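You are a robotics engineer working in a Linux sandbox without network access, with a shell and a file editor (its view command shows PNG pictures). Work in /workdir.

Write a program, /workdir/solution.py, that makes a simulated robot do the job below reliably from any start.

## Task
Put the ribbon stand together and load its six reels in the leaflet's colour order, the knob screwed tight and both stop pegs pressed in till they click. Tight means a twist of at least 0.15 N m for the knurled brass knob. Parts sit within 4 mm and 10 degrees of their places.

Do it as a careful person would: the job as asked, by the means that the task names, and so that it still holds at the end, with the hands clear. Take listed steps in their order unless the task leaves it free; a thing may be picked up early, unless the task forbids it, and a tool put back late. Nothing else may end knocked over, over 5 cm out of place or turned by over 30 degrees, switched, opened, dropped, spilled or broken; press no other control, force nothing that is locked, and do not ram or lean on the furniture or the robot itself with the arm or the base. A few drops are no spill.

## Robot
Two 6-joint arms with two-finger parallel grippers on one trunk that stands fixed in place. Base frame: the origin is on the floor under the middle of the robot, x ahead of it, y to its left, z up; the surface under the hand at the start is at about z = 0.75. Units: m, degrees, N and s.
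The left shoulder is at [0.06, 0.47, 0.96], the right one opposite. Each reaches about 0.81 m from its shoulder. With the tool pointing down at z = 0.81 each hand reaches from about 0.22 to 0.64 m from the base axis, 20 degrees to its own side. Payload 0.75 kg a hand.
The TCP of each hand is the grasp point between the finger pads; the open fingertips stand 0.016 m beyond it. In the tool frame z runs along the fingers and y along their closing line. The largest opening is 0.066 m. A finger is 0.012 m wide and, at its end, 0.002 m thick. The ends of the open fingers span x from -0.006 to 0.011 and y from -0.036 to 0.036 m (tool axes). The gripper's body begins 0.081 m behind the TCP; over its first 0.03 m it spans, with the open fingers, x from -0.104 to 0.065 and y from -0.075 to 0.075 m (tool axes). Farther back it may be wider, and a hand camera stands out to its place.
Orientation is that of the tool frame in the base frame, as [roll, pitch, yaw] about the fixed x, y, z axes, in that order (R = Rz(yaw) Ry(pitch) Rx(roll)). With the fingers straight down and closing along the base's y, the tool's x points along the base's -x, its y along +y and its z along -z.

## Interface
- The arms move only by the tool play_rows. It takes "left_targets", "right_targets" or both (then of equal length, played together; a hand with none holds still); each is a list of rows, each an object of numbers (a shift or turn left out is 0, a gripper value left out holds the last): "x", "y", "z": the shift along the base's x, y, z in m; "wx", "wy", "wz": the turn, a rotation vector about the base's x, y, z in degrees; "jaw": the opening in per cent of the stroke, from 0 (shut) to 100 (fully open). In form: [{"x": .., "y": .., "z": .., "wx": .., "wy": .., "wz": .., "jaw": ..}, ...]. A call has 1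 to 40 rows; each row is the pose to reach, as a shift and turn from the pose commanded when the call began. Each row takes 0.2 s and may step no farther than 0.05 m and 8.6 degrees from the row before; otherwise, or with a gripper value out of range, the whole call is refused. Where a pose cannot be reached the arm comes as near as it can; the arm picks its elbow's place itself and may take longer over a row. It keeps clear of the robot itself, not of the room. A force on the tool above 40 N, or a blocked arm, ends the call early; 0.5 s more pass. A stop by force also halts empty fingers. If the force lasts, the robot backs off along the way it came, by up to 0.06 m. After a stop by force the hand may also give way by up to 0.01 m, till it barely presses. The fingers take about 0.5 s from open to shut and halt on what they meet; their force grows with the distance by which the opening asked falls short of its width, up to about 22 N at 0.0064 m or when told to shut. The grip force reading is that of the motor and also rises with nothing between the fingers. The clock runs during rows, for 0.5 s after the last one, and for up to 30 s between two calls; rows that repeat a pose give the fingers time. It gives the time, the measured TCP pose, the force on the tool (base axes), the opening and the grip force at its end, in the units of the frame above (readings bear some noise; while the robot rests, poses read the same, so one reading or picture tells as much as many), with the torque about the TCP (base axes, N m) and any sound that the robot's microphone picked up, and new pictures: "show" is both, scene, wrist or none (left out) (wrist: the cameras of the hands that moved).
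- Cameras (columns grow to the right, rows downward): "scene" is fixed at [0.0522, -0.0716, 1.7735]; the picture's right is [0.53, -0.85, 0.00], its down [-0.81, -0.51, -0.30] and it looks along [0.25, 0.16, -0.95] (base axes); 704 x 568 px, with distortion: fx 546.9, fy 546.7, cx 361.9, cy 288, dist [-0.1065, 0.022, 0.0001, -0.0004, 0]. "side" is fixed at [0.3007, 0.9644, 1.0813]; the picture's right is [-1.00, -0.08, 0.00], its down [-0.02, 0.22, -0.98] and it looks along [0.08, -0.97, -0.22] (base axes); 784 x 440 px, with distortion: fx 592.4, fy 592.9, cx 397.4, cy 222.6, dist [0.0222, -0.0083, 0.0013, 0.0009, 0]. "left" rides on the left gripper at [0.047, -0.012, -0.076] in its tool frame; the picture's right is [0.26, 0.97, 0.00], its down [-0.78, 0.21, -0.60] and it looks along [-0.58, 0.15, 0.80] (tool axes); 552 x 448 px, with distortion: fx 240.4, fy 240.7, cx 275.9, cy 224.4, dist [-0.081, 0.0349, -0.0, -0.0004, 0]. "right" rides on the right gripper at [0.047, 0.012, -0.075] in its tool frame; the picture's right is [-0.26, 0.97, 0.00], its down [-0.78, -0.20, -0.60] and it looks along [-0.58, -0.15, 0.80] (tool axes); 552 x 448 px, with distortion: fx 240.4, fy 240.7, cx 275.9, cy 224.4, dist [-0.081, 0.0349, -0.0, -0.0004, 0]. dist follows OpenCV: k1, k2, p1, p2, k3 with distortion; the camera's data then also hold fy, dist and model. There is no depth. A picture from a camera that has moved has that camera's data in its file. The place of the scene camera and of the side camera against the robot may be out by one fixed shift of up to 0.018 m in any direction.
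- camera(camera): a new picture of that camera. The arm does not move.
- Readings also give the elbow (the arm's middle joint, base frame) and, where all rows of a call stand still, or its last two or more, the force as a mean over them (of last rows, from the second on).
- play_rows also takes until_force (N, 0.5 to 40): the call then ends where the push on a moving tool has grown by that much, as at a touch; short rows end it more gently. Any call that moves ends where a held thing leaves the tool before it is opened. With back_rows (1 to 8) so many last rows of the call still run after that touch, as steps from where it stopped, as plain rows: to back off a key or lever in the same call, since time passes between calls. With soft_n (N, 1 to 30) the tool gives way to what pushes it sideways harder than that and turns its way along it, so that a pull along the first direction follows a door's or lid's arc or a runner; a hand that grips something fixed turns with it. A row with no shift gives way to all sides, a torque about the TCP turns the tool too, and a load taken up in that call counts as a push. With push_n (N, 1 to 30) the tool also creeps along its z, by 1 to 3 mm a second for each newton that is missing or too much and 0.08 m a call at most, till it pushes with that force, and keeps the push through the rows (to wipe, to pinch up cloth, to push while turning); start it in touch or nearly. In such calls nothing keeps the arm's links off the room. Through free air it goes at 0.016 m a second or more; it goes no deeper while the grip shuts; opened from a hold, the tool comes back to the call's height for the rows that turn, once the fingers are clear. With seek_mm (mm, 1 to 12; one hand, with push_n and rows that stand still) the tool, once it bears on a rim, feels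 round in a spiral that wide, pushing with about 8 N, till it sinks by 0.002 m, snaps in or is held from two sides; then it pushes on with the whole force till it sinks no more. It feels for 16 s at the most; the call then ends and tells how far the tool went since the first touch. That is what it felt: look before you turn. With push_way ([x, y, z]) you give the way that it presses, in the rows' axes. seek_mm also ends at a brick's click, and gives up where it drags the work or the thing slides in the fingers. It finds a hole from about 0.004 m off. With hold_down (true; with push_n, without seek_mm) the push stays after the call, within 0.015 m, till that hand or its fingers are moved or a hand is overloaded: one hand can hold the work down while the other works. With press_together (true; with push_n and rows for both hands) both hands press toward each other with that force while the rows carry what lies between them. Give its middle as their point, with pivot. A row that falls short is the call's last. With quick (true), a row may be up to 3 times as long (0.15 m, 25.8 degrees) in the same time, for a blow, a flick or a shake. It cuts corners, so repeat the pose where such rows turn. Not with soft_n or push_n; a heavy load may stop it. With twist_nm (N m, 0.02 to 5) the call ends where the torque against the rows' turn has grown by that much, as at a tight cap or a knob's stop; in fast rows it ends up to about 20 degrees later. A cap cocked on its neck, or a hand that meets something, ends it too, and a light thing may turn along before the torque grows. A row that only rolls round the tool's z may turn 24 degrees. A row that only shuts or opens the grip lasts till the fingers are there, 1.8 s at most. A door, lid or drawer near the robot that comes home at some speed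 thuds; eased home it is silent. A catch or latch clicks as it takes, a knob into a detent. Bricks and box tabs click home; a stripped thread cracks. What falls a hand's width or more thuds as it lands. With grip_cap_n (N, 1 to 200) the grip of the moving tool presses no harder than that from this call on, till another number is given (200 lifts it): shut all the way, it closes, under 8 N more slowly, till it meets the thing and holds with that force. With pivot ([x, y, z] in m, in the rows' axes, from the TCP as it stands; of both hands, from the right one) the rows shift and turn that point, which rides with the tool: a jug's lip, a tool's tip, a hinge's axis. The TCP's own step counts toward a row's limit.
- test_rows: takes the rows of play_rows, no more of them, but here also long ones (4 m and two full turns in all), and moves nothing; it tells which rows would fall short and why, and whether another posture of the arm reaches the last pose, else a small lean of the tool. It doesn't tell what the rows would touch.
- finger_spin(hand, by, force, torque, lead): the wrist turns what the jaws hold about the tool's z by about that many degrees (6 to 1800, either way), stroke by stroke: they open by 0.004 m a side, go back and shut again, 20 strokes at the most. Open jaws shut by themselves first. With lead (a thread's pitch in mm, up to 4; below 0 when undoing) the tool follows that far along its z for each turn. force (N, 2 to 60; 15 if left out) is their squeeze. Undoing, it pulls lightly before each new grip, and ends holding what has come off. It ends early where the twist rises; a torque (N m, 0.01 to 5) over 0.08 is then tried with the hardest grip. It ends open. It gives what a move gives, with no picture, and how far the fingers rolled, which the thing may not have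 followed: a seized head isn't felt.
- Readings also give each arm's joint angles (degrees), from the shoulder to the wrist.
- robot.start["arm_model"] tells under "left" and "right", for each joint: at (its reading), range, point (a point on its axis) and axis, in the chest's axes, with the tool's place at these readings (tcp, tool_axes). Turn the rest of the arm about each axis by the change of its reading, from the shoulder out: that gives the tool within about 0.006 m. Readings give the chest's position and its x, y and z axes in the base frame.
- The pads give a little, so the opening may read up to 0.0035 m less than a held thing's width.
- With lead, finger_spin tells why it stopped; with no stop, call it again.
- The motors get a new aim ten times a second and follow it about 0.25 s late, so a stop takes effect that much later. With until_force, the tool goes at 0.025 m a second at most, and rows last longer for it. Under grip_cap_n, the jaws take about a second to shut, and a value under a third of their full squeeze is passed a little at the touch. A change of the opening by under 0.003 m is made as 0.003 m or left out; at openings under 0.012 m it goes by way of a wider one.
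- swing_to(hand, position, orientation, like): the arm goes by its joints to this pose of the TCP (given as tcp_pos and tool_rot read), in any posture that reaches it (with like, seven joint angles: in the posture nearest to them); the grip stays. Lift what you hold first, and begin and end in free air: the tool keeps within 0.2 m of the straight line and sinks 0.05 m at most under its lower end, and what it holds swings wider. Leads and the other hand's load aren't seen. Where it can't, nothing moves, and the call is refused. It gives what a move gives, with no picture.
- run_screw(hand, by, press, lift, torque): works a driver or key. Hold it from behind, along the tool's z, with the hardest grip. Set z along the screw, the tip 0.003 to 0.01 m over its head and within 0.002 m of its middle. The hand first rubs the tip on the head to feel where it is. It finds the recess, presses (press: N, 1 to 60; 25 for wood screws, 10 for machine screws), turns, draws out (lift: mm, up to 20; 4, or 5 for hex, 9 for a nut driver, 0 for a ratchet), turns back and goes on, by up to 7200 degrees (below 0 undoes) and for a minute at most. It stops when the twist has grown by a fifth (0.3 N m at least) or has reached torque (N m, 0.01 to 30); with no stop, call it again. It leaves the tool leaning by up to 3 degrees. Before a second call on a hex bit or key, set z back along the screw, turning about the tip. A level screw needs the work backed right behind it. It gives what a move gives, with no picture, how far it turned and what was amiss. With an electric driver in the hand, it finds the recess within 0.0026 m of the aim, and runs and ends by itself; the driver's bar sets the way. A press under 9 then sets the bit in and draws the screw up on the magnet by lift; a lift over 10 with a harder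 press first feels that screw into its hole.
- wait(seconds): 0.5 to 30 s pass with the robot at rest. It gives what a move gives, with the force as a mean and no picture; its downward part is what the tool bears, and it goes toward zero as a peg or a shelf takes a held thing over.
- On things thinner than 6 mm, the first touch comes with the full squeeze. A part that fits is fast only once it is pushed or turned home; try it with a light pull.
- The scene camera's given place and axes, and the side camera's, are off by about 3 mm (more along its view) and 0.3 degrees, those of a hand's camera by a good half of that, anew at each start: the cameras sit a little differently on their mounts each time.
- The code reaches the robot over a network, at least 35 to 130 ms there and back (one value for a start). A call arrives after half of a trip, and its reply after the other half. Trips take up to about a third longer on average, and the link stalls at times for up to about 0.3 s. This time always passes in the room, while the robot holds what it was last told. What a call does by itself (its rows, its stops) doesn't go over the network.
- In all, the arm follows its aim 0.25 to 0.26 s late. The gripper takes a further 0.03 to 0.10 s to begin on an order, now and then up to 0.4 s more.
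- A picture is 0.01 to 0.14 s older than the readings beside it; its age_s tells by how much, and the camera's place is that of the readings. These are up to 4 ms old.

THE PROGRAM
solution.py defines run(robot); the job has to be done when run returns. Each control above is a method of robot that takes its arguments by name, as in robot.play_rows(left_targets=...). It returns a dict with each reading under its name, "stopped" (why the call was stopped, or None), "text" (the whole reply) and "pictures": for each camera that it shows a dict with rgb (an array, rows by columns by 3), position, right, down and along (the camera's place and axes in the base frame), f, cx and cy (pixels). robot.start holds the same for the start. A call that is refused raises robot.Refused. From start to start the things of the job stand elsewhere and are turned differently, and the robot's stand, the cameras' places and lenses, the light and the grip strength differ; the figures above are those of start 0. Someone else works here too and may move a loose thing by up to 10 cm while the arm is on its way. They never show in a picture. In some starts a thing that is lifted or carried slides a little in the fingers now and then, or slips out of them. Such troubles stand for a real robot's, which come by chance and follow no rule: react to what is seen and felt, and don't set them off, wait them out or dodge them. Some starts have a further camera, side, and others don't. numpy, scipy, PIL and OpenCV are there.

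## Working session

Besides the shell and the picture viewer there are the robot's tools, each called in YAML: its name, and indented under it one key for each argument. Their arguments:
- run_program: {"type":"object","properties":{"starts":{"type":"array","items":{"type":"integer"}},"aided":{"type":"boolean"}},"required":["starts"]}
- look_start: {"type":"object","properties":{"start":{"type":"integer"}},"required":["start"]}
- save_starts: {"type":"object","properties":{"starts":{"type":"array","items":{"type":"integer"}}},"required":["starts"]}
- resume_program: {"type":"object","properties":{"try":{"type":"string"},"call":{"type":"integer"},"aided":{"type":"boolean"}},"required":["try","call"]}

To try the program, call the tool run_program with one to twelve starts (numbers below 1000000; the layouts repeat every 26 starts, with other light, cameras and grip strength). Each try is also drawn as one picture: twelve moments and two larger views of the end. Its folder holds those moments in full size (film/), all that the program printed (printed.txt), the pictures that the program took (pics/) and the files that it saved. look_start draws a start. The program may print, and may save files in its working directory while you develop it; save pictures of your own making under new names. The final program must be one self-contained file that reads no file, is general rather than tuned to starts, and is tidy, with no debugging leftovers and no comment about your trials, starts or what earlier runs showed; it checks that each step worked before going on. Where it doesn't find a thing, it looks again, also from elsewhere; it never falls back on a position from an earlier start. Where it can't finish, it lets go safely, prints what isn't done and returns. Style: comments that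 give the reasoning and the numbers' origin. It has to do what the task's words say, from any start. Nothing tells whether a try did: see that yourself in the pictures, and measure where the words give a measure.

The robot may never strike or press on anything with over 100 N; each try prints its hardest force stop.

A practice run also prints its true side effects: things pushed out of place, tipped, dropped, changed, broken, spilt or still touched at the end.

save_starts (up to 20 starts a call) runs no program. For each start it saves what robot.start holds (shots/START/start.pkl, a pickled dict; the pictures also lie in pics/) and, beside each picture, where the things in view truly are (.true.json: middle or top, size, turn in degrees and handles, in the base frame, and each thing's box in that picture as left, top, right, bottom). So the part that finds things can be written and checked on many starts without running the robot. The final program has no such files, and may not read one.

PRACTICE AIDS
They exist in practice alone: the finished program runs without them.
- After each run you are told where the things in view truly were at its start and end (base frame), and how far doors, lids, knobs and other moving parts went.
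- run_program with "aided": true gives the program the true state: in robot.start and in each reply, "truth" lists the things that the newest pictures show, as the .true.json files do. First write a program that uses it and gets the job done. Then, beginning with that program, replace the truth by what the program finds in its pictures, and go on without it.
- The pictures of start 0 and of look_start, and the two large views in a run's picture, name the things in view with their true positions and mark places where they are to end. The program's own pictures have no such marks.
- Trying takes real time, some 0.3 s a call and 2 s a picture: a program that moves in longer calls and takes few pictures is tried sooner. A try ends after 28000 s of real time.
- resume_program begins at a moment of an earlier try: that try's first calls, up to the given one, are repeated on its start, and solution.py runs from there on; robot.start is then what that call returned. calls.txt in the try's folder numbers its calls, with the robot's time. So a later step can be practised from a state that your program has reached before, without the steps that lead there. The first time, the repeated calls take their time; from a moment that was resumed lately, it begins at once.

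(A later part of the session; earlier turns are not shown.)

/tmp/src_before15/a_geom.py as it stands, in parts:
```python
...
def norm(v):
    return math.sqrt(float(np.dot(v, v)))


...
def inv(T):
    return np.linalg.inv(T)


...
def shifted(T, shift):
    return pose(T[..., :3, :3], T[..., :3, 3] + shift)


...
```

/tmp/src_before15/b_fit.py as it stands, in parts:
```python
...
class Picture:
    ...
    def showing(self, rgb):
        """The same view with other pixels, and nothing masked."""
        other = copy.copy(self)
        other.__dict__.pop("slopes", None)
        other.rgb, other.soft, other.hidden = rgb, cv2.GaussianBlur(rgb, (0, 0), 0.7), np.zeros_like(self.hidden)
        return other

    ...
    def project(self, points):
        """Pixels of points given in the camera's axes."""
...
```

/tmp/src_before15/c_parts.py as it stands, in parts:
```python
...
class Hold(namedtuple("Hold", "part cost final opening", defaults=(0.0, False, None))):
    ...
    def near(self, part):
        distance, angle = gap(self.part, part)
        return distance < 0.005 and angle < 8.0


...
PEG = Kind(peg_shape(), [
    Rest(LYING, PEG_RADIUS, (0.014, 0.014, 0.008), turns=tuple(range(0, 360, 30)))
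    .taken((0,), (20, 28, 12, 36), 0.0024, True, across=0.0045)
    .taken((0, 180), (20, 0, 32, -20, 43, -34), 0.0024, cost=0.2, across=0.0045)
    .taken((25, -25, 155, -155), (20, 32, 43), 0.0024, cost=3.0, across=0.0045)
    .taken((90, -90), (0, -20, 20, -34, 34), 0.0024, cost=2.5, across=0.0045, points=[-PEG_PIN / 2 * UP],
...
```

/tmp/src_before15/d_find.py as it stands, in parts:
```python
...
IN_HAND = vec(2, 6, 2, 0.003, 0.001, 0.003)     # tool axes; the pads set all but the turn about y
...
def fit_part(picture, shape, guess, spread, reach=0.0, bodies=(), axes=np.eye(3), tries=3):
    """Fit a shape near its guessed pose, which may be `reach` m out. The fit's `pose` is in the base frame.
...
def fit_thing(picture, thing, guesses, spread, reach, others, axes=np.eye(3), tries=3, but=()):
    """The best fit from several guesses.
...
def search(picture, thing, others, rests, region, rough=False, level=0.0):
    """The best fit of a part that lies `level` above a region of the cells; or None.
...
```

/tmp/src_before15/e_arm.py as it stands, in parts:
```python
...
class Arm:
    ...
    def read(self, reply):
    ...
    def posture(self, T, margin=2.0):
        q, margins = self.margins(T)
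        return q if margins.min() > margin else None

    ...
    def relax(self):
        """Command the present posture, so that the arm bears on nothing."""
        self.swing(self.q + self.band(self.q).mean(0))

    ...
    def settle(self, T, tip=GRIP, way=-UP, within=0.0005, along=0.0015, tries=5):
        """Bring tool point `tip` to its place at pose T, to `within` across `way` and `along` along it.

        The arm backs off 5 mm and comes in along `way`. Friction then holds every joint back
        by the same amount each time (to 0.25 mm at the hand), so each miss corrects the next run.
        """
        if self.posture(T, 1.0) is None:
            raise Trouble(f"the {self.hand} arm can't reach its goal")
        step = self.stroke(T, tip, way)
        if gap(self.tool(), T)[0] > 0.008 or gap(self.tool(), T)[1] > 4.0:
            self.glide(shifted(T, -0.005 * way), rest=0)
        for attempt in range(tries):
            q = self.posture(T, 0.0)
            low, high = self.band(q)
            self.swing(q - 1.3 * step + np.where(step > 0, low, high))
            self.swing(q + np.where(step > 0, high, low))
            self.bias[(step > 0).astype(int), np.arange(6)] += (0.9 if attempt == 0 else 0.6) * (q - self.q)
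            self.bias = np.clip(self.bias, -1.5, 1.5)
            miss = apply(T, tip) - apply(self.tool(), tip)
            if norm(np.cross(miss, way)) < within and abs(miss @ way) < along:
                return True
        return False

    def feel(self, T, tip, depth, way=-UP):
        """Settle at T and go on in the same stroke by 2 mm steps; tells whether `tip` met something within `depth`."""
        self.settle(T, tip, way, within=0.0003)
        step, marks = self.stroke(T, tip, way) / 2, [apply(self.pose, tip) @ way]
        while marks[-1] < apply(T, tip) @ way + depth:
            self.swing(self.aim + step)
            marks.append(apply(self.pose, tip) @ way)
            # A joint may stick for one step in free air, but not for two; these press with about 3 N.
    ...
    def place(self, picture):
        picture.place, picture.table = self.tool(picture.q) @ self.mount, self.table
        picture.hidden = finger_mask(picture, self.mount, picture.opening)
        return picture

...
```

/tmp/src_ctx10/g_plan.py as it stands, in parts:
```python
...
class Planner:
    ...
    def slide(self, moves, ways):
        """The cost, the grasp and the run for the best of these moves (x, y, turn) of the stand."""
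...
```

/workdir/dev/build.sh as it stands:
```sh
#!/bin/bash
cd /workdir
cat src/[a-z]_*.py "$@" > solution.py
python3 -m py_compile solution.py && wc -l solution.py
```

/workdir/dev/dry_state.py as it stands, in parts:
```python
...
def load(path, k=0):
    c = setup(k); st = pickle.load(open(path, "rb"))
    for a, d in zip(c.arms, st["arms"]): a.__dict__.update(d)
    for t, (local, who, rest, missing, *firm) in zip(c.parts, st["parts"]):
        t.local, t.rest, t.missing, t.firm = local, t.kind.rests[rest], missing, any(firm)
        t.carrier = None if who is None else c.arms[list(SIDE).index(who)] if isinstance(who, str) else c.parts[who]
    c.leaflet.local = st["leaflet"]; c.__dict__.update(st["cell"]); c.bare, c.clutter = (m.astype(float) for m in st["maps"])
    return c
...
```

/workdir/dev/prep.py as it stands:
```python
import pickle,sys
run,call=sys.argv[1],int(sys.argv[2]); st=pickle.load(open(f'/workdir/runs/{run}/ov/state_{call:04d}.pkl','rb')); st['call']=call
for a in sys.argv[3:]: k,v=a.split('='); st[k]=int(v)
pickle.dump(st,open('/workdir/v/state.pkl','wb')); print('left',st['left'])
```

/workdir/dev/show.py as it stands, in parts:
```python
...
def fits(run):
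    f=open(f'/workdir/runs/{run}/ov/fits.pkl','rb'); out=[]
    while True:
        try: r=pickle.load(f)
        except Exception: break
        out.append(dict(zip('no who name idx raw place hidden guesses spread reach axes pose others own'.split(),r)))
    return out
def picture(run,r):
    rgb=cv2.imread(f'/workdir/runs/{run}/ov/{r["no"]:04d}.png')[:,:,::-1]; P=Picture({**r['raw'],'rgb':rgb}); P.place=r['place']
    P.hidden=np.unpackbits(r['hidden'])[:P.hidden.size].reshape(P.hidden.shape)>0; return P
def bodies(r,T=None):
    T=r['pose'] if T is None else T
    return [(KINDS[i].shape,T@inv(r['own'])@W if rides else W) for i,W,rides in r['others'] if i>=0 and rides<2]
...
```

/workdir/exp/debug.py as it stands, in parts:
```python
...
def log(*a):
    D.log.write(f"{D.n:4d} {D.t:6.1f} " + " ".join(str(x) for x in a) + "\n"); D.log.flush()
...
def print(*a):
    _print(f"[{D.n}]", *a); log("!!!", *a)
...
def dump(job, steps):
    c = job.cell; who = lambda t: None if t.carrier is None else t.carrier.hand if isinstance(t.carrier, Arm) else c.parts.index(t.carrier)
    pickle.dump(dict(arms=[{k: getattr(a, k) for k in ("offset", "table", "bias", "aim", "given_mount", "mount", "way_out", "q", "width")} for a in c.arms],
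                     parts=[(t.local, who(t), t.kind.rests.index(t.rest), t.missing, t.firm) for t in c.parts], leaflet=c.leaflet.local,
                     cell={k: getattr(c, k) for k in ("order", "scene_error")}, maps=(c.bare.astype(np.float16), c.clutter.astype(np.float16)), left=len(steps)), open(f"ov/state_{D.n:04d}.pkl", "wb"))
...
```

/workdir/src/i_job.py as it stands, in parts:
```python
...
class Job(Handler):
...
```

```bash
cd /workdir; grep -E "swing|jaw|settle|PICK" runs/062_start283/log.txt | cut -c1-220; ls runs/062_start283/pics | tail -12; sed -n '/^PEG = /,/^$/p;/^PEG_/p' src/c_parts.py
```

```text
 685 1026.3 PICK stop peg right tilt 34 cost 3.0 at [ 205.4 -204.5  756.5] final False
 689 1037.2      swing [ 237.  -196.8  794.9] cmd [ 242.7 -190.1  808.6] F [-1.5 -0.7 -4.5] tq [ 10. -16.  -6.] lag [ 0.2 -2.1 -0.6 -0.2  0.3  0.6]
 690 1038.0      swing [ 233.4 -197.2  790.6] cmd [ 233.5 -197.5  790.3] F [1.1 0.2 3.2] tq [-13.  16.   8.] lag [-0.3 -0.1  0.3  0.5 -0.3 -0.5]
 690 1038.0   settle True 3 [0.8 0.7 1.2] 0.4 q [ 44.7  31.3 108.9  22.8  67.8  30.8]
 693 1040.4      swing [ 219.2 -198.6  768.1] cmd [ 225.7 -190.7  781.4] F [-0.9 -2.2 -4.6] tq [ 13. -15.  -9.] lag [ 0.2 -2.1 -0.7 -0.3  0.4  0.3]
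 694 1041.2      swing [ 217.2 -198.   766.2] cmd [ 215.5 -200.   763.1] F [ 4.6  2.3 13.1] tq [-39.  24.  17.] lag [-0.   0.3  0.4  0.1 -0.4 -0.4]
 695 1042.1      swing [ 219.8 -198.   768.2] cmd [ 225.7 -190.7  781.4] F [-1.  -1.8 -5. ] tq [ 15. -17. -10.] lag [ 0.1 -2.3 -0.4  0.   0.2  0. ]
 696 1043.0      swing [ 217.4 -198.5  766.2] cmd [ 213.6 -201.6  760.4] F [ 6.2  3.3 16. ] tq [-42.  24.  21.] lag [-0.   0.8  0.6  0.4 -0.6 -0.7]
 697 1043.8      swing [ 219.7 -199.2  767.7] cmd [ 225.7 -190.7  781.4] F [-0.4 -1.4 -5.7] tq [ 11. -19.  -8.] lag [ 0.3 -2.3 -0.5 -0.   0.2  0.4]
 698 1044.7      swing [ 218.  -198.3  766.1] cmd [ 212.3 -202.3  758.7] F [10.2  5.1 24.1] tq [-70.  29.  30.] lag [ 0.4  1.   0.7 -0.  -0.6 -0.7]
 698 1044.7   settle False 7 [2.8 1.6 2.9] 0.9 q [ 45.9  33.5 111.8  25.1  62.6  29. ]
 702 1046.6   jaw (0.0, 4) 0.026
 702 1046.6      jaw None [ 218. -202.  766.] [ 8.  -0.8 22.9]
742_right.json
742_right.png
750_right.json
750_right.png
751_scene.json
751_scene.png
752_side.json
752_side.png
754_right.json
754_right.png
755_scene.json
755_scene.png
PEG_RADIUS, PEG_HEAD, PEG_PIN = 0.0065, 0.0157, 0.0104
PEG_TIP = vec(0, 0, -PEG_HEAD / 2 - PEG_PIN)
PEG = Kind(peg_shape(), [
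    Rest(LYING, PEG_RADIUS, (0.014, 0.014, 0.008), turns=tuple(range(0, 360, 30)))
    .taken((0,), (20, 28, 12, 36), 0.0024, True, across=0.0045)
    .taken((0, 180), (20, 0, 32, -20, 43, -34), 0.0024, cost=0.2, across=0.0045)
    .taken((25, -25, 155, -155), (20, 32, 43), 0.0024, cost=3.0, across=0.0045)
    .taken((90, -90), (0, -20, 20, -34, 34), 0.0024, cost=2.5, across=0.0045, points=[-PEG_PIN / 2 * UP],
           opening=0.038)], (0.009, 0.027), 0.028, 0.4)
```

```bash
cd /workdir; python3 - <<'E'
import cv2,numpy as np,json
p='runs/062_start283/pics/'
a=cv2.imread(p+'750_right.png'); b=cv2.imread(p+'754_right.png')
g=lambda im:(255*(im/255.)**0.6).astype(np.uint8)
a=cv2.resize(g(a[100:330,100:400]),None,fx=3,fy=3,interpolation=cv2.INTER_CUBIC); b=cv2.resize(g(b[100:330,100:400]),None,fx=3,fy=3,interpolation=cv2.INTER_CUBIC)
s=cv2.imread('runs/058_start283/film/00_0s.png'); print(s.shape)
top=np.hstack([a,b]); s=cv2.resize(s,None,fx=900/s.shape[1],fy=900/s.shape[1]); 
c=cv2.imread(p+'751_scene.png'); c=cv2.resize(g(c),None,fx=900/c.shape[1],fy=900/c.shape[1])
h=max(s.shape[0],c.shape[0]); pad=lambda im:np.vstack([im,np.zeros((h-im.shape[0],im.shape[1],3),np.uint8)])
cv2.imwrite('v/a.png',np.vstack([top,np.hstack([pad(s),pad(c)])]))
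E
```

```text
(400, 640, 3)
```

View /workdir/v/a.png

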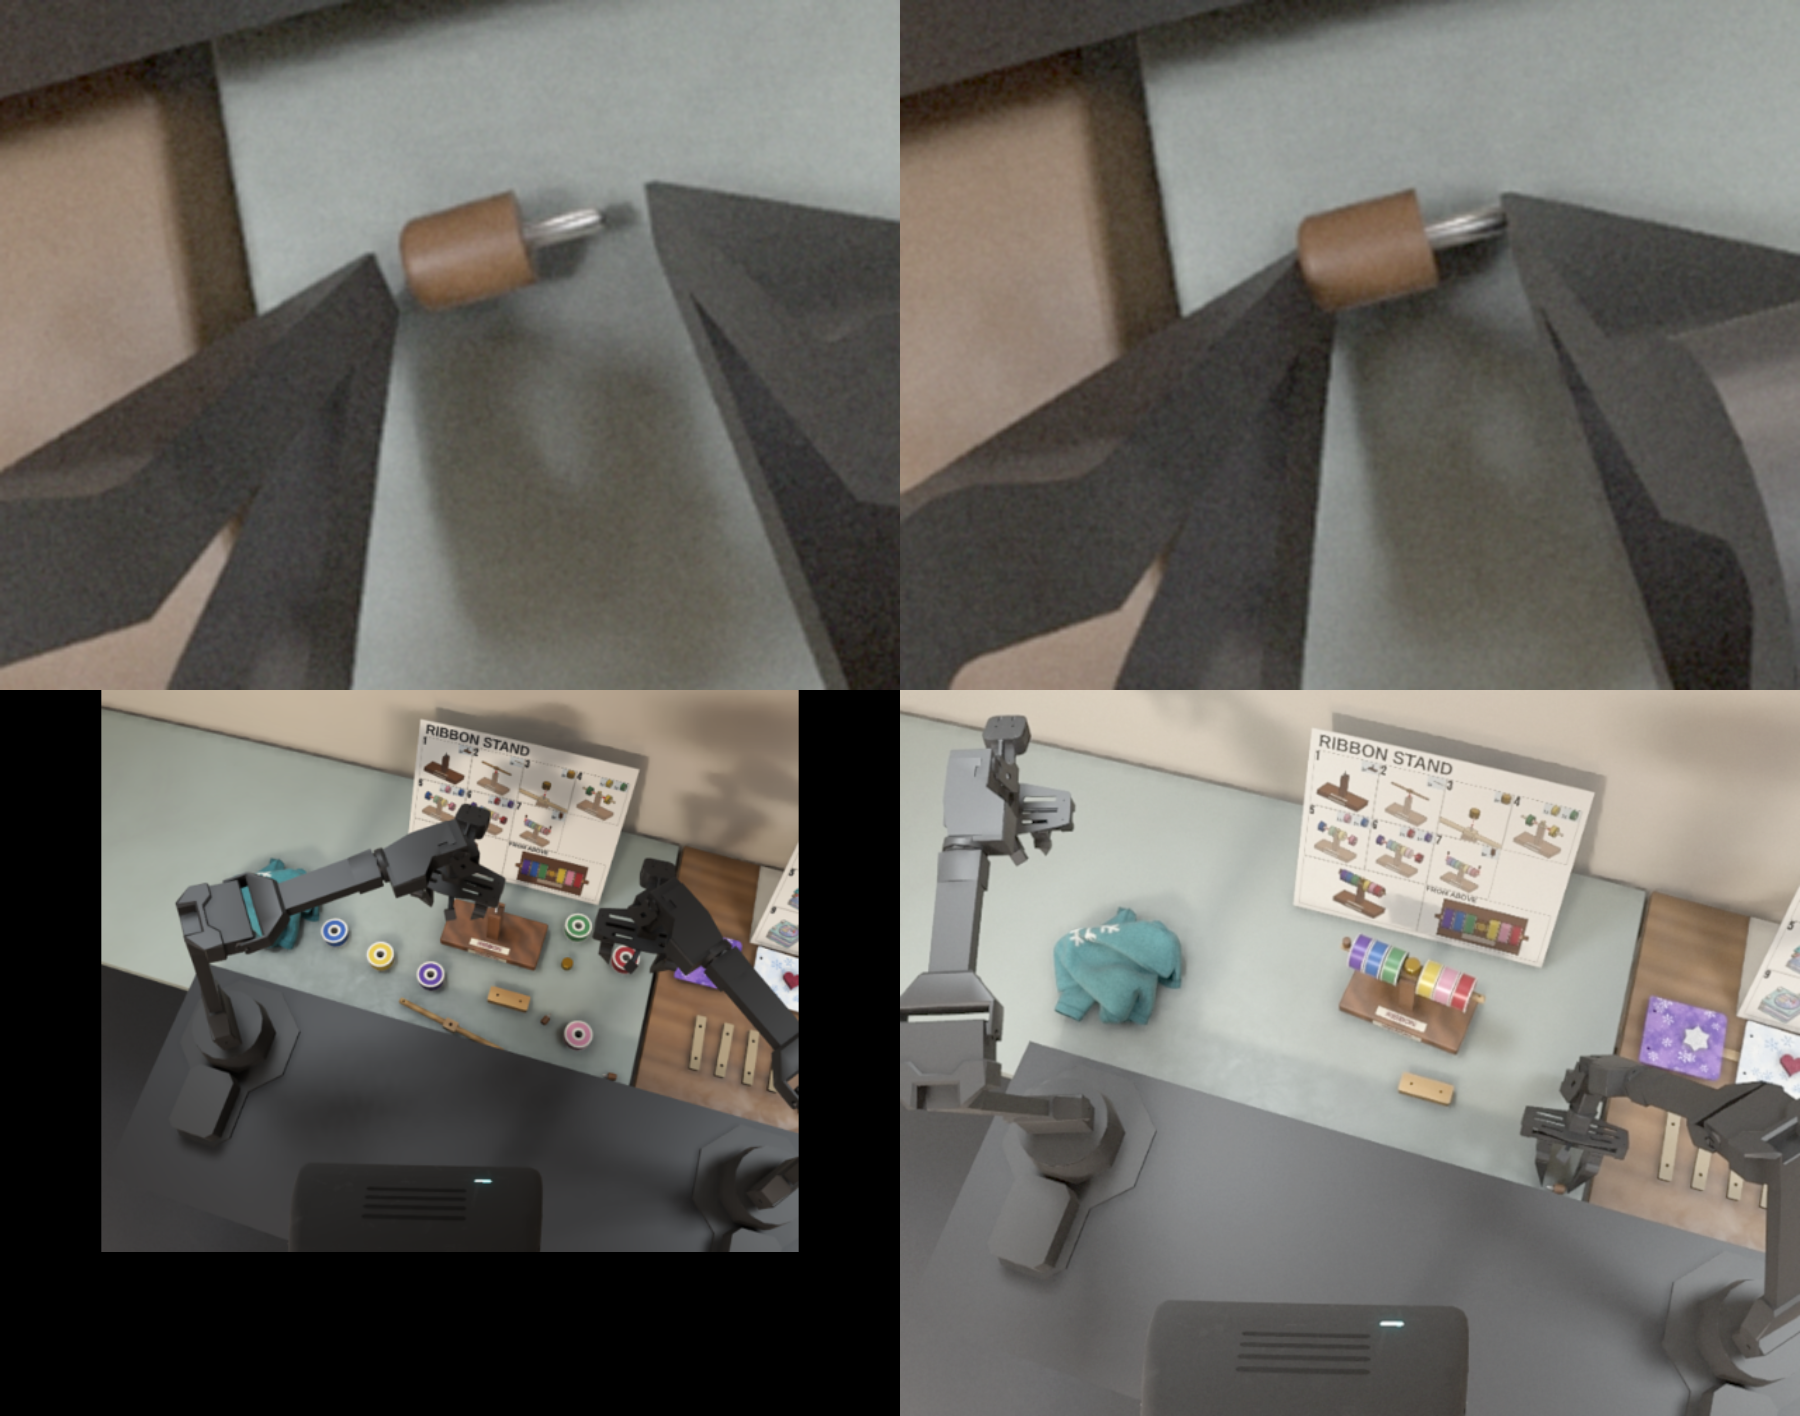

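```bash
cd /workdir; python3 - <<'E'
import re,glob,numpy as np
n=0;bad=[]
for f in sorted(glob.glob('runs/05[3578]_*/log.txt')):
    L=open(f).read().split("\n")
    for i,l in enumerate(L):
        m=re.search(r"settle (\w+) (\d+) \[(.*?)\]",l)
        if m:
            n+=1; v=np.array(m.group(3).split(),float)
            if m.group(1)=="False" and np.linalg.norm(v)>1.3: bad.append((f[5:17],l[:12],v.tolist(),L[i+1][12:40]))
print(n,len(bad)); [print(b) for b in bad]
E
cd dev; python3 show.py 4 3 auto 058_283:725,729,733,878,899,907
```

```text
1993 14
('053_start209', ' 858 1310.4 ', [0.4, -0.8, 2.1], '  jaw (0.0, 4) 0.0117')
('053_start215', ' 701 1120.5 ', [0.5, 0.8, 3.7], '  jaw (0.0, 4) 0.0116')
('053_start226', ' 744 1176.9 ', [1.8, 0.7, 1.8], '  jaw (0.0, 4) 0.0118')
('053_start233', '  64  164.0 ', [0.9, -1.0, 1.5], '  jaw (0.0, 4) 0.0195')
('053_start233', ' 716 1092.3 ', [-0.1, -0.7, 1.8], '  jaw (0.0, 4) 0.0113')
('055_start249', '  46  130.1 ', [0.6, 1.2, 3.6], '  jaw (0.0, 4) 0.0117')
('055_start249', '  69  172.8 ', [0.4, 1.0, 3.4], '  jaw (0.0, 4) 0.0117')
('057_start309', ' 674 1070.4 ', [2.0, 1.1, 2.1], '  jaw (0.0, 4) 0.026')
('058_start283', '  46  121.8 ', [0.7, 0.1, 1.5], '  jaw (0.0, 4) 0.0194')
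('058_start283', ' 697 1044.2 ', [1.9, 1.2, 2.1], "  >> play_rows ['stopped in ")
('058_start286', ' 631 1008.1 ', [2.0, 0.7, 3.8], '  jaw (0.0, 4) 0.0116')
('058_start286', ' 660 1050.9 ', [0.1, -0.4, 1.5], '  jaw (0.0, 4) 0.0116')
('058_start300', ' 654  986.4 ', [0.3, -0.8, 1.4], '  jaw (0.0, 4) 0.0118')
('058_start309', ' 859 1240.8 ', [1.1, 0.7, 1.3], '  jaw (0.0, 4) 0.026')
```

View /workdir/v/a.png

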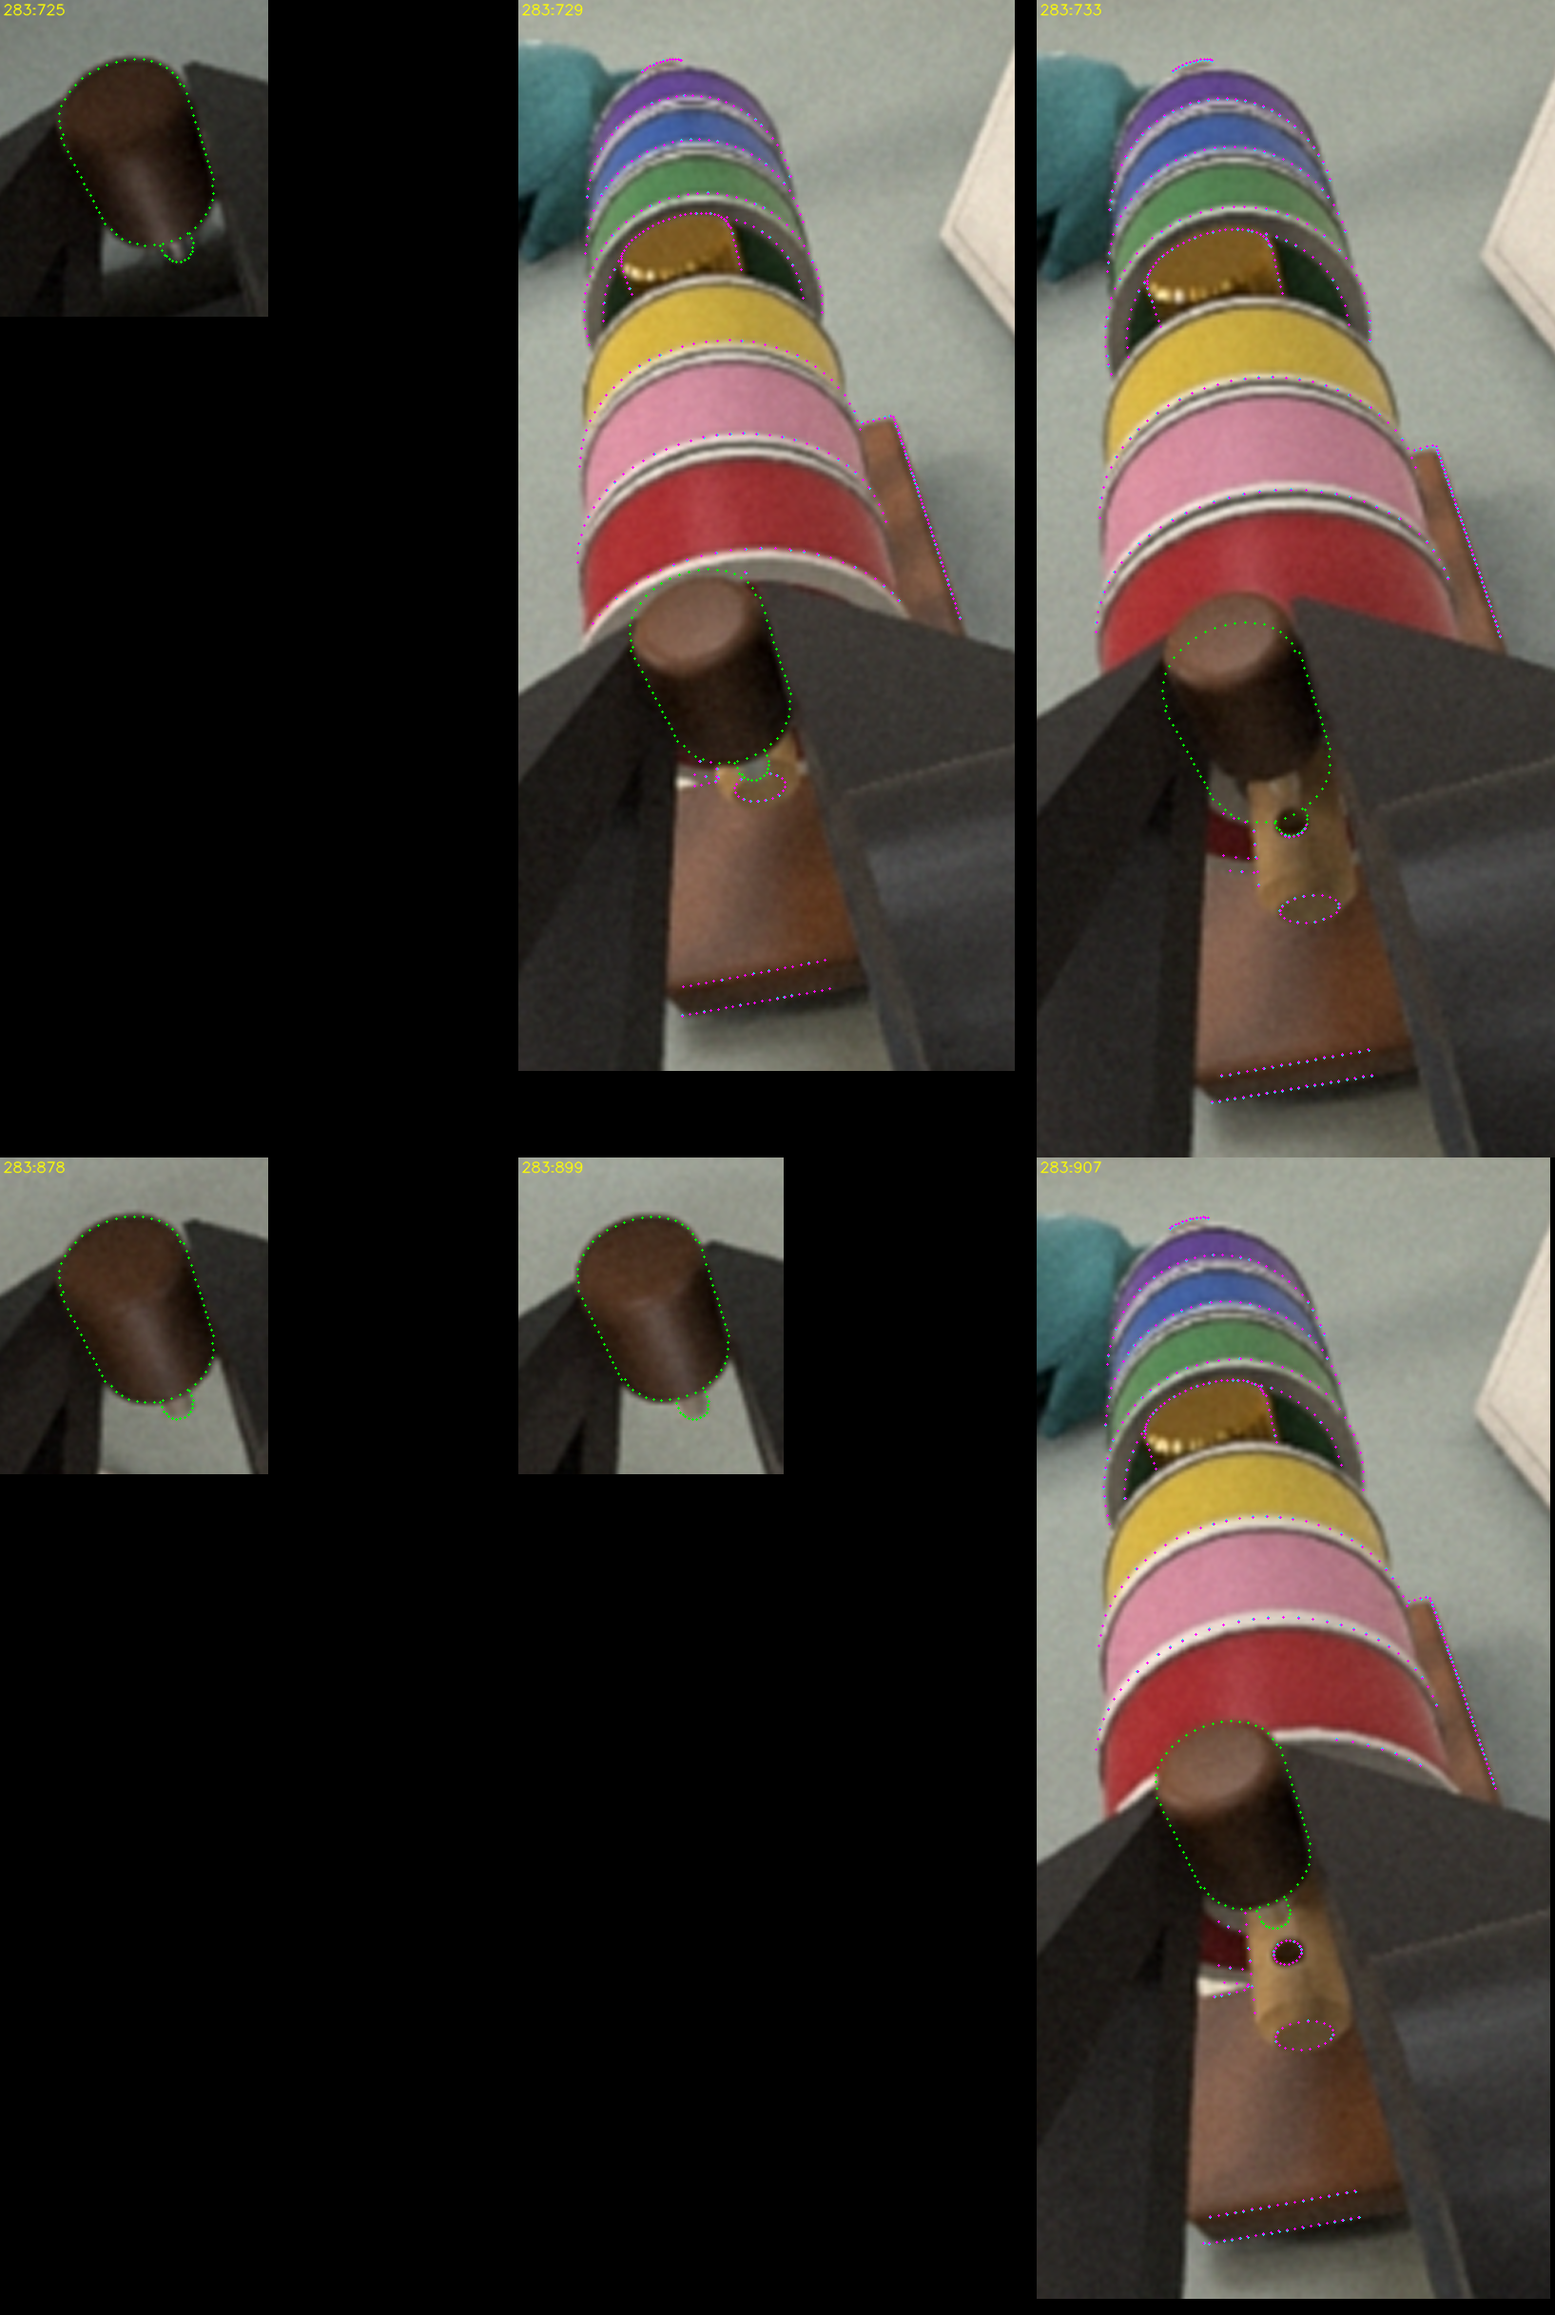

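```bash
cd /workdir; sed -n '/^def fit_thing/,/^def [a-z_]*(/p' src/d_find.py src/b_fit.py | head -60; sed -n '/^def fit_part/,/^def [a-z_]*(/p' src/d_find.py src/b_fit.py | head -50; grep -n "IN_HAND\b" src/*.py | head -3; cat dev/t_tilt2.py | head -50
```

```text
def fit_thing(picture, thing, guesses, spread, reach, others, axes=np.eye(3), tries=3, but=()):
    """The best fit from several guesses.

    What the thing carries goes with each guess; what is `firm` there is fitted with it, `but` for those named.
    """
    firm = [other for other in others if other.rides(thing) and other.firm and other not in but]
    shape = thing.shape
    if firm:
        shape = Group([(part.shape, inv(thing.pose) @ part.pose) for part in (thing, *firm)])
    fits = [fit_part(picture, shape, guess, spread, reach, [
        (other.shape, guess @ inv(thing.pose) @ other.pose if other.rides(thing) else other.pose)
        for other in others if other not in firm], axes, tries) for guess in guesses]
    return max(fits, key=lambda fit: fit.amount)


def colour_match(picture, thing, T):
def fit_part(picture, shape, guess, spread, reach=0.0, bodies=(), axes=np.eye(3), tries=3):
    """Fit a shape near its guessed pose, which may be `reach` m out. The fit's `pose` is in the base frame.

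    `spread` is given in `axes`; `bodies` are the other things, as (shape, pose).
    """
    X = inv(picture.place) @ guess
    share = (guess[:3, :3].T @ axes) ** 2
    spread = np.sqrt(np.concatenate([share @ spread[:3] ** 2, share @ spread[3:] ** 2]))
    screens = [(other, inv(picture.place) @ T) for other, T in bodies]
    screens = [(other, Y) for other, Y in screens
               if angle_between(X[:3, 3], Y[:3, 3]) < shape.apparent(X) + other.apparent(Y) + 3.0]
    pixels = min(40.0, reach * picture.f / norm(X[:3, 3]))
    starts = [X] + (slide_search(picture, shape, X, pixels, screens, tries) if pixels > 3 else [])
    reaches = (8, 6, 4, 3, 2, 2) if norm(X[:3, 3]) < picture.f / 1000 else (4, 3, 2, 2)
    fit = max((fit_shape(picture, shape, start, spread, reaches, screens, X) for start in starts),
              key=lambda fit: fit.amount)
    fit.pose = picture.place @ fit.X
    return fit


def fit_thing(picture, thing, guesses, spread, reach, others, axes=np.eye(3), tries=3, but=()):
src/d_find.py:11:IN_HAND = vec(2, 6, 2, 0.003, 0.001, 0.003)     # tool axes; the pads set all but the turn about y
src/f_cell.py:324:            fit = fit_thing(picture.showing(picture.rgb), part, [part.pose], IN_HAND * (0.05, 0.02, 0.05, 1, 0.5, 1),
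src/f_cell.py:328:            fit = fit_thing(picture, part, [part.pose], IN_HAND, 0.0, others, axes)
s=open('/workdir/dev/t_tilt.py').read(); exec(s[:s.rindex("if __name__")])
def parts(P,shape,guess,spread,bodies):
    X=inv(P.place)@guess; share=(guess[:3,:3].T@np.eye(3))**2
    spread=np.sqrt(np.concatenate([share@spread[:3]**2,share@spread[3:]**2]))
    screens=[(o,inv(P.place)@T) for o,T in bodies]; screens=[(o,Y) for o,Y in screens if angle_between(X[:3,3],Y[:3,3])<shape.apparent(X)+o.apparent(Y)+3]
    return X,spread,screens
def old(k):
    return lambda P,S,G,reach,bod: fit_part(P,S,G,ON_TABLE*(k,k,1,1,1,1),reach,bod)
def two(k):
    def v(P,S,G,reach,bod):
        f=fit_part(P,S,G,ON_TABLE*(k,k,1,1,1,1),reach,bod)
        X,sp,sc=parts(P,S,G,ON_TABLE,bod); g=fit_shape(P,S,f.X,sp,(3,2,2),sc,X); g.pose=P.place@g.X; return g
    return v
def twoF(P,S,G,reach,bod):
    f=fit_part(P,S,G,ON_TABLE*(.1,.1,1,1,1,1),reach,bod); return fit_part(P,S,f.pose,ON_TABLE,0.0,bod)
V=dict(twoF=twoF,old=old(1),k2=old(.2),two1=two(.1),two2=two(.2),two05=two(.05))
sel=sys.argv[2].split(',') if len(sys.argv)>2 else V
kinds=sys.argv[1].split(',')
C=[c for c in cases if c[2].split()[-1] in kinds]; C=C[::max(1,len(C)//130)]
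import collections
R=collections.defaultdict(list)
for run,no,nm,r,Pp,t in C:
  P=picture(run,r)
  for name in sel:
    for off in (None,0.004,-0.004):
        G=r['guesses'][0]
        if off is not None:
            e=err(r['pose'],Pp,t)/1000; Rz=rot_z(bearing(r['pose'][:3,0]))
            G=pose(Rz,Pp[:3,3]-Rz@(t+(0,0,e[2]))); G=shifted(G,off*G[:3,1])
        S,bod=setup_fit(r,G); f=V[name](P,S,G,r['reach'],bod); R[name,off].append((*err(f.pose,Pp,t),tilt(f.pose),f.share))
for (name,off),E in R.items():
    E=np.array(E); print(kinds,name,off,len(E),'med',np.median(E,0).round(2).tolist(),'sd',E.std(0).round(2).tolist(),'big',(np.abs(E[:,:2]).max(1)>3.2).sum(),flush=True)
```

```bash
cd /workdir; cat dev/t_tilt.py | head -60; sed -n '/^def fit_shape/,/^def [a-z_]*(/p' src/b_fit.py
```

```text
import os; os.chdir('/workdir/dev'); import sys,re; sys.path.insert(0,'.')
from show import *
np.set_printoptions(precision=1,suppress=True,linewidth=200)
def gather():
    cases=[]
    for f in sorted(sum([glob.glob(f'/workdir/runs/{r}_start*/log.txt') for r in ('042','043','045','053','055','057')],[])):
        run=f.split('/')[3]; F=None
        for l in open(f):
            m=re.search(r'sight (cross bar|knob|\w+ reel|stop peg) ',l)
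            if m and 'TRUE [' in l:
                name=m.group(1); no=int(l.split()[0]); v=[np.array(x.split(),float) for x in re.findall(r'\[([^\]]*)\]',l)]
                t=[x for x in v[3:] if x[2]>100 and (name!='stop peg' or x[2]>138)]
                if not t: continue
                F=F or fits(run); rs={r['name']:r for r in F if r['no']==no and r['who'] in('watch','measure_hold')}
                if 'stand' in rs and name in rs:
                    rs['stand'].pop('_',None); cases.append((run,no,name,rs['stand'],rs[name]['pose'],(t[0]+(0,0,5.2*(name=='stop peg')))/1000))
    return cases
if not os.path.exists('/tmp/cases.pkl'): pickle.dump(gather(),open('/tmp/cases.pkl','wb'))
cases=pickle.load(open('/tmp/cases.pkl','rb'))
def setup_fit(r,G):
    firm=[(KINDS[i].shape,inv(r['own'])@W) for i,W,rides in r['others'] if rides==2]
    S=Group([(STAND.shape,np.eye(4))]+firm) if firm else STAND.shape
    return S,bodies(r,G)
def tilt(T): return angle_between(T[:3,2],UP)
def err(S,P,t): return (apply(inv(S),P[:3,3])-t)*1000
if __name__=='__main__':
    import collections
    by=collections.defaultdict(list)
    for run,no,name,r,P,t in cases: by[name.split()[-1]].append((*err(r['pose'],P,t),tilt(r['pose']),r['reach'],run,no))
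    for k,v in by.items():
        E=np.array([x[:4] for x in v]); print(k,len(v),'med',np.median(E,0),'sd',E.std(0),'tilt pct',np.percentile(E[:,3],(50,90,99,100)))
        print('   big',[(x[5][:3]+x[5][9:],x[6],np.round(x[:4],1).tolist()) for x in v if abs(x[1])>3.5][:30])
def fit_shape(picture, shape, X, spread, reaches=(8, 5, 3, 2, 2), screens=(), prior=None):
    """Refine pose X (camera axes) so that the shape's edges lie on the picture's.

    `spread` gives how far the pose may stray from `prior` (X if left out): three turns in
    degrees and three shifts in m, in the shape's axes. `reaches` are the search widths in px.
    """
    prior = X if prior is None else prior
    stiffness = 1.0 / np.concatenate([np.radians(spread[:3]), spread[3:]]) ** 2
    result = Fit(X)
    for reach in reaches:
        points, pixels, normal, step, weight = visible_edges(picture, shape, X, screens)
        if len(points) < 8:
            return Fit(X)
        offsets = np.arange(-reach - 1, reach + 1.01, 0.5)
        response, light = edge_profiles(picture, pixels, normal, step, offsets)
        contrast = response / (light + 20.0)
        peak = np.zeros(response.shape, bool)
        peak[:, 1:-1] = (response[:, 1:-1] >= response[:, :-2]) & (response[:, 1:-1] > response[:, 2:])
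        # A step of 1.5 % of the brightness per px stands clear of the grain.
        merit = np.where(peak & (contrast > 0.015), contrast / (np.abs(contrast) + 0.06), 0.0)
        best = (merit * np.exp(-0.5 * (offsets / (0.8 * reach)) ** 2)).argmax(1).clip(1, len(offsets) - 2)
        rows = np.arange(len(best))
        a, b, c = (response[rows, best + k] for k in (-1, 0, 1))
        found = offsets[best] + 0.25 * np.clip((a - c) / np.minimum(a - 2 * b + c, -1e-6), -1, 1)
        trust = weight * merit[rows, best]
        goal = (pixels * normal).sum(1) + found
        probes = [twist(X, d) for d in np.eye(6) * 1e-5]
        J = np.column_stack([((picture.project(apply(P, points)) - pixels) * normal).sum(1) / 1e-5 for P in probes])
        for scale in (0.6 * reach, 0.4 * reach, 0.25 * reach):
            miss = goal - (picture.project(apply(X, points)) * normal).sum(1)
            w = trust / (1 + (miss / max(scale, 0.6)) ** 2) ** 2 / 0.5 ** 2
            away = inv(prior) @ X
            away = np.concatenate([cv2.Rodrigues(away[:3, :3])[0][:, 0], away[:3, :3].T @ away[:3, 3]])
            H = J.T @ (J * w[:, None]) + np.diag(stiffness)
            X = twist(X, np.linalg.solve(H, J.T @ (w * miss) - stiffness * away))
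        amount = float(weight[(trust > 0) & (np.abs(miss) < 1.0)].sum())
        result = Fit(X, amount / weight.sum(), amount)
    return result


def slide_search(picture, shape, X, reach, screens=(), count=1):
```

```bash
cd /workdir; dev/build.sh exp/debug.py; cat > dev/t_hold.py <<'E'
import os; os.chdir('/workdir/dev'); import sys,re; sys.path.insert(0,'.')
from show import *
np.set_printoptions(precision=2,suppress=True,linewidth=200)
out=[]
for f in sorted(sum([glob.glob(f'/workdir/runs/{r}_start*/log.txt') for r in ('045','053','055','057','058')],[])):
    run=f.split('/')[3]; F={r['no']:r for r in fits(run) if r['who']=='measure_hold' and r['name']=='stop peg'}
    ref=None
    for l in open(f):
        no=int(l.split()[0]) if l[:4].strip().isdigit() else -1
        if 'held stop peg' in l: ref=F.get(no)
        if 'felt' in l: ref=None
        if 'sight stop peg' in l and ref and no in F:
            r=F[no]; P=picture(run,r); P=P.showing(P.rgb); Xref=inv(ref['place'])@ref['pose']; G=r['guesses'][0]; axes=r['axes']; bod=bodies(r,G)
            def e(T):
                X=inv(P.place)@T; return norm(P.project(X[None,:3,3])-P.project(Xref[None,:3,3]))*norm(Xref[:3,3])/P.f*1000
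            row=[]
            for off in (None,0.003,-0.003):
                g=G if off is None else shifted(P.place@Xref,off*(P.place@Xref)[:3,2])
                a=fit_part(P,PEG.shape,g,r['spread'],0.0,bod,axes); b=fit_part(P,PEG.shape,g,r['spread'],0.004,bod,axes)
                row.append((e(a.pose),a.share,a.amount,e(b.pose),b.share,b.amount))
            out.append((run,no,np.array(row)))
pickle.dump(out,open('/tmp/hold.pkl','wb')); print(len(out))
E
timeout 560 python3 dev/t_hold.py; python3 - <<'E'
import pickle,numpy as np
np.set_printoptions(precision=2,suppress=True,linewidth=200)
o=pickle.load(open('/tmp/hold.pkl','rb')); A=np.array([x[2] for x in o])
for k,name in enumerate(("as run","+3","-3")):
    a=A[:,k]
    for m in (-1,0.05,0.1,0.15,0.2,0.3,9):
        e=np.where(a[:,4]>a[:,1]+m,a[:,3],a[:,0]); print(name,m,"med",np.median(e).round(2),">1.5:",(e>1.5).sum(),">2.5:",(e>2.5).sum())
for x in o:
    if max(x[2][0,0],x[2][0,3])>1.5: print(x[0],x[1],x[2][0])
E
```

```text
2883 solution.pyTraceback (most recent call last):
  File "/workdir/dev/t_hold.py", line 20, in <module>
    row.append((e(a.pose),a.share,a.amount,e(b.pose),b.share,b.amount))
                ~^^^^^^^^
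  File "/workdir/dev/t_hold.py", line 15, in e
    X=inv(P.place)@T; return norm(P.project(X[None,:3,3])-P.project(Xref[None,:3,3]))*norm(Xref[:3,3])/P.f*1000
                             ~~~~^^^^^^^^^^^^^^^^^^^^^^^^^^^^^^^^^^^^^^^^^^^^^^^^^^^^
  File "/workdir/src/a_geom.py", line 37, in norm
    return math.sqrt(float(np.dot(v, v)))
                           ~~~~~~^^^^^^
ValueError: shapes (1,2) and (1,2) not aligned: 2 (dim 1) != 1 (dim 0)
Traceback (most recent call last):
  File "<stdin>", line 3, in <module>
FileNotFoundError: [Errno 2] No such file or directory: '/tmp/hold.pkl'
```

```bash
cd /workdir; sed -i 's/norm(P.project(X\[None,:3,3\])-P.project(Xref\[None,:3,3\]))/np.linalg.norm(P.project(X[None,:3,3])-P.project(Xref[None,:3,3]))/' dev/t_hold.py; timeout 560 python3 dev/t_hold.py; cat > /tmp/an.py <<'E'
import pickle,numpy as np
np.set_printoptions(precision=2,suppress=True,linewidth=200)
o=pickle.load(open('/tmp/hold.pkl','rb')); A=np.array([x[2] for x in o])
for k,name in enumerate(("as run","+3","-3")):
    a=A[:,k]
    for m in (-1,0.05,0.1,0.15,0.2,0.3,9):
        e=np.where(a[:,4]>a[:,1]+m,a[:,3],a[:,0]); print(name,m,"med",np.median(e).round(2),">1.5:",(e>1.5).sum(),">2.5:",(e>2.5).sum())
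for x in o:
    if max(x[2][0,0],x[2][0,3])>1.5: print(x[0],x[1],x[2][0])
E
python3 /tmp/an.py
```

```text
136
as run -1 med 0.15 >1.5: 6 >2.5: 3
as run 0.05 med 0.14 >1.5: 5 >2.5: 1
as run 0.1 med 0.14 >1.5: 4 >2.5: 0
as run 0.15 med 0.14 >1.5: 3 >2.5: 0
as run 0.2 med 0.14 >1.5: 3 >2.5: 0
as run 0.3 med 0.14 >1.5: 3 >2.5: 0
as run 9 med 0.14 >1.5: 3 >2.5: 0
+3 -1 med 0.14 >1.5: 3 >2.5: 0
+3 0.05 med 0.14 >1.5: 2 >2.5: 0
+3 0.1 med 0.14 >1.5: 4 >2.5: 1
+3 0.15 med 0.14 >1.5: 4 >2.5: 1
+3 0.2 med 0.15 >1.5: 5 >2.5: 1
+3 0.3 med 0.2 >1.5: 19 >2.5: 4
+3 9 med 0.25 >1.5: 25 >2.5: 7
-3 -1 med 0.14 >1.5: 4 >2.5: 0
-3 0.05 med 0.14 >1.5: 4 >2.5: 0
-3 0.1 med 0.14 >1.5: 4 >2.5: 0
-3 0.15 med 0.14 >1.5: 4 >2.5: 0
-3 0.2 med 0.14 >1.5: 4 >2.5: 0
-3 0.3 med 0.14 >1.5: 4 >2.5: 0
-3 9 med 0.14 >1.5: 4 >2.5: 0
053_start220 769 [ 1.2   0.73 24.18  2.24  0.86 26.69]
053_start220 773 [ 2.44  0.75 23.19  2.44  0.75 23.42]
055_start238 794 [ 1.53  0.75 25.28  1.53  0.75 25.28]
055_start251 763 [ 2.06  0.59 17.41  3.53  0.6  18.82]
058_start283 733 [ 0.09  0.68 23.95  3.77  0.67 24.06]
058_start285 638 [ 0.01  0.65 23.17  3.73  0.72 24.2 ]
```

```bash
cd /workdir; python3 - <<'E'
import sys
sys.path.insert(0,'/workdir/dev'); from sub import sub
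sub('src/f_cell.py','''            fit = fit_thing(picture.showing(picture.rgb), part, [part.pose], IN_HAND * (0.05, 0.02, 0.05, 1, 0.5, 1),
                            0.004, others, axes)
''','''            near, far = (fit_thing(picture.showing(picture.rgb), part, [part.pose],
                                   IN_HAND * (0.05, 0.02, 0.05, 1, 0.5, 1), reach, others, axes) for reach in (0, 0.004))
            # The bar's hole can pass for the pin, so only a clearly better fit shows a slide.
            fit = far if far.share > near.share + 0.15 else near
''')
sub('src/e_arm.py','''        for attempt in range(tries):
            q = self.posture(T, 0.0)
''','''        bias, short = self.bias.copy(), np.inf
        for attempt in range(tries):
            q = self.posture(T, 0.0)
''')
sub('src/e_arm.py','''                return True
        return False

    def feel(''','''                return True
            # A hand that stays as short when it is sent farther has met something, and would only lean on it.
            if miss @ way > max(along, short - 0.0005):
                self.bias = bias
                self.relax()
                break
            short = miss @ way
        return False

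    def feel(''')
E
awk 'length>120{print FILENAME": "FNR}' src/*.py; grep -n "settle(" src/*.py
```

```text
src/f_cell.py: 325
src/e_arm.py:253:    def settle(self, T, tip=GRIP, way=-UP, within=0.0005, along=0.0015, tries=5):
src/e_arm.py:285:        self.settle(T, tip, way, within=0.0003)
src/h_hand.py:28:            arm.settle(tool(back), way=arm.pose[:3, 2], within=0.001, tries=3)
src/i_job.py:189:            arm.settle(T, within=0.001, tries=3)
src/i_job.py:342:        arm.settle(bar.pose @ tool, way=arm.pose[:3, 2], within=0.001, tries=3)
src/i_job.py:376:        arm.settle(tool(0, 0.008), apply(peg.local, PEG_TIP), tries=2)
```

```bash
cd /workdir; python3 - <<'E'
import sys
sys.path.insert(0,'/workdir/dev'); from sub import sub
sub('src/f_cell.py','''            near, far = (fit_thing(picture.showing(picture.rgb), part, [part.pose],
                                   IN_HAND * (0.05, 0.02, 0.05, 1, 0.5, 1), reach, others, axes) for reach in (0, 0.004))
''','''            unmasked, spread = picture.showing(picture.rgb), IN_HAND * (0.05, 0.02, 0.05, 1, 0.5, 1)
            near, far = (fit_thing(unmasked, part, [part.pose], spread, reach, others, axes) for reach in (0.0, 0.004))
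''')
E
awk 'length>120{print FILENAME": "FNR}' src/*.py
cat > exp/proud.py <<'E'

_ph = Job.press_home
def press_home(self, arm, tip, depth, most):
    return _ph(self, arm, tip, depth, most if most > 20 else 0)
Job.press_home = press_home
E
dev/build.sh exp/debug.py exp/proud.py; grep "STEP" runs/058_start283/log.txt | tail -5;  grep "STEP first" runs/058_start*/log.txt; python3 dev/prep.py 058_start283 $(grep "STEP first" runs/058_start283/log.txt | head -1 | awk '{print $1}')
```

```text
2897 solution.py
 572  884.4 === STEP red reel cpu 63
 622  947.5 === STEP first stop peg cpu 65
 679 1019.2 === STEP second stop peg cpu 69
 872 1223.7 === STEP second stop peg cpu 74
 931 1310.3 === STEP checking the reels' places cpu 78
runs/058_start283/log.txt: 622  947.5 === STEP first stop peg cpu 65
runs/058_start284/log.txt: 582  901.1 === STEP first stop peg cpu 70
runs/058_start285/log.txt: 612  960.4 === STEP first stop peg cpu 74
runs/058_start286/log.txt: 616  983.9 === STEP first stop peg cpu 76
runs/058_start300/log.txt: 611  917.0 === STEP first stop peg cpu 73
runs/058_start309/log.txt: 789 1144.2 === STEP first stop peg cpu 71
left 3
```

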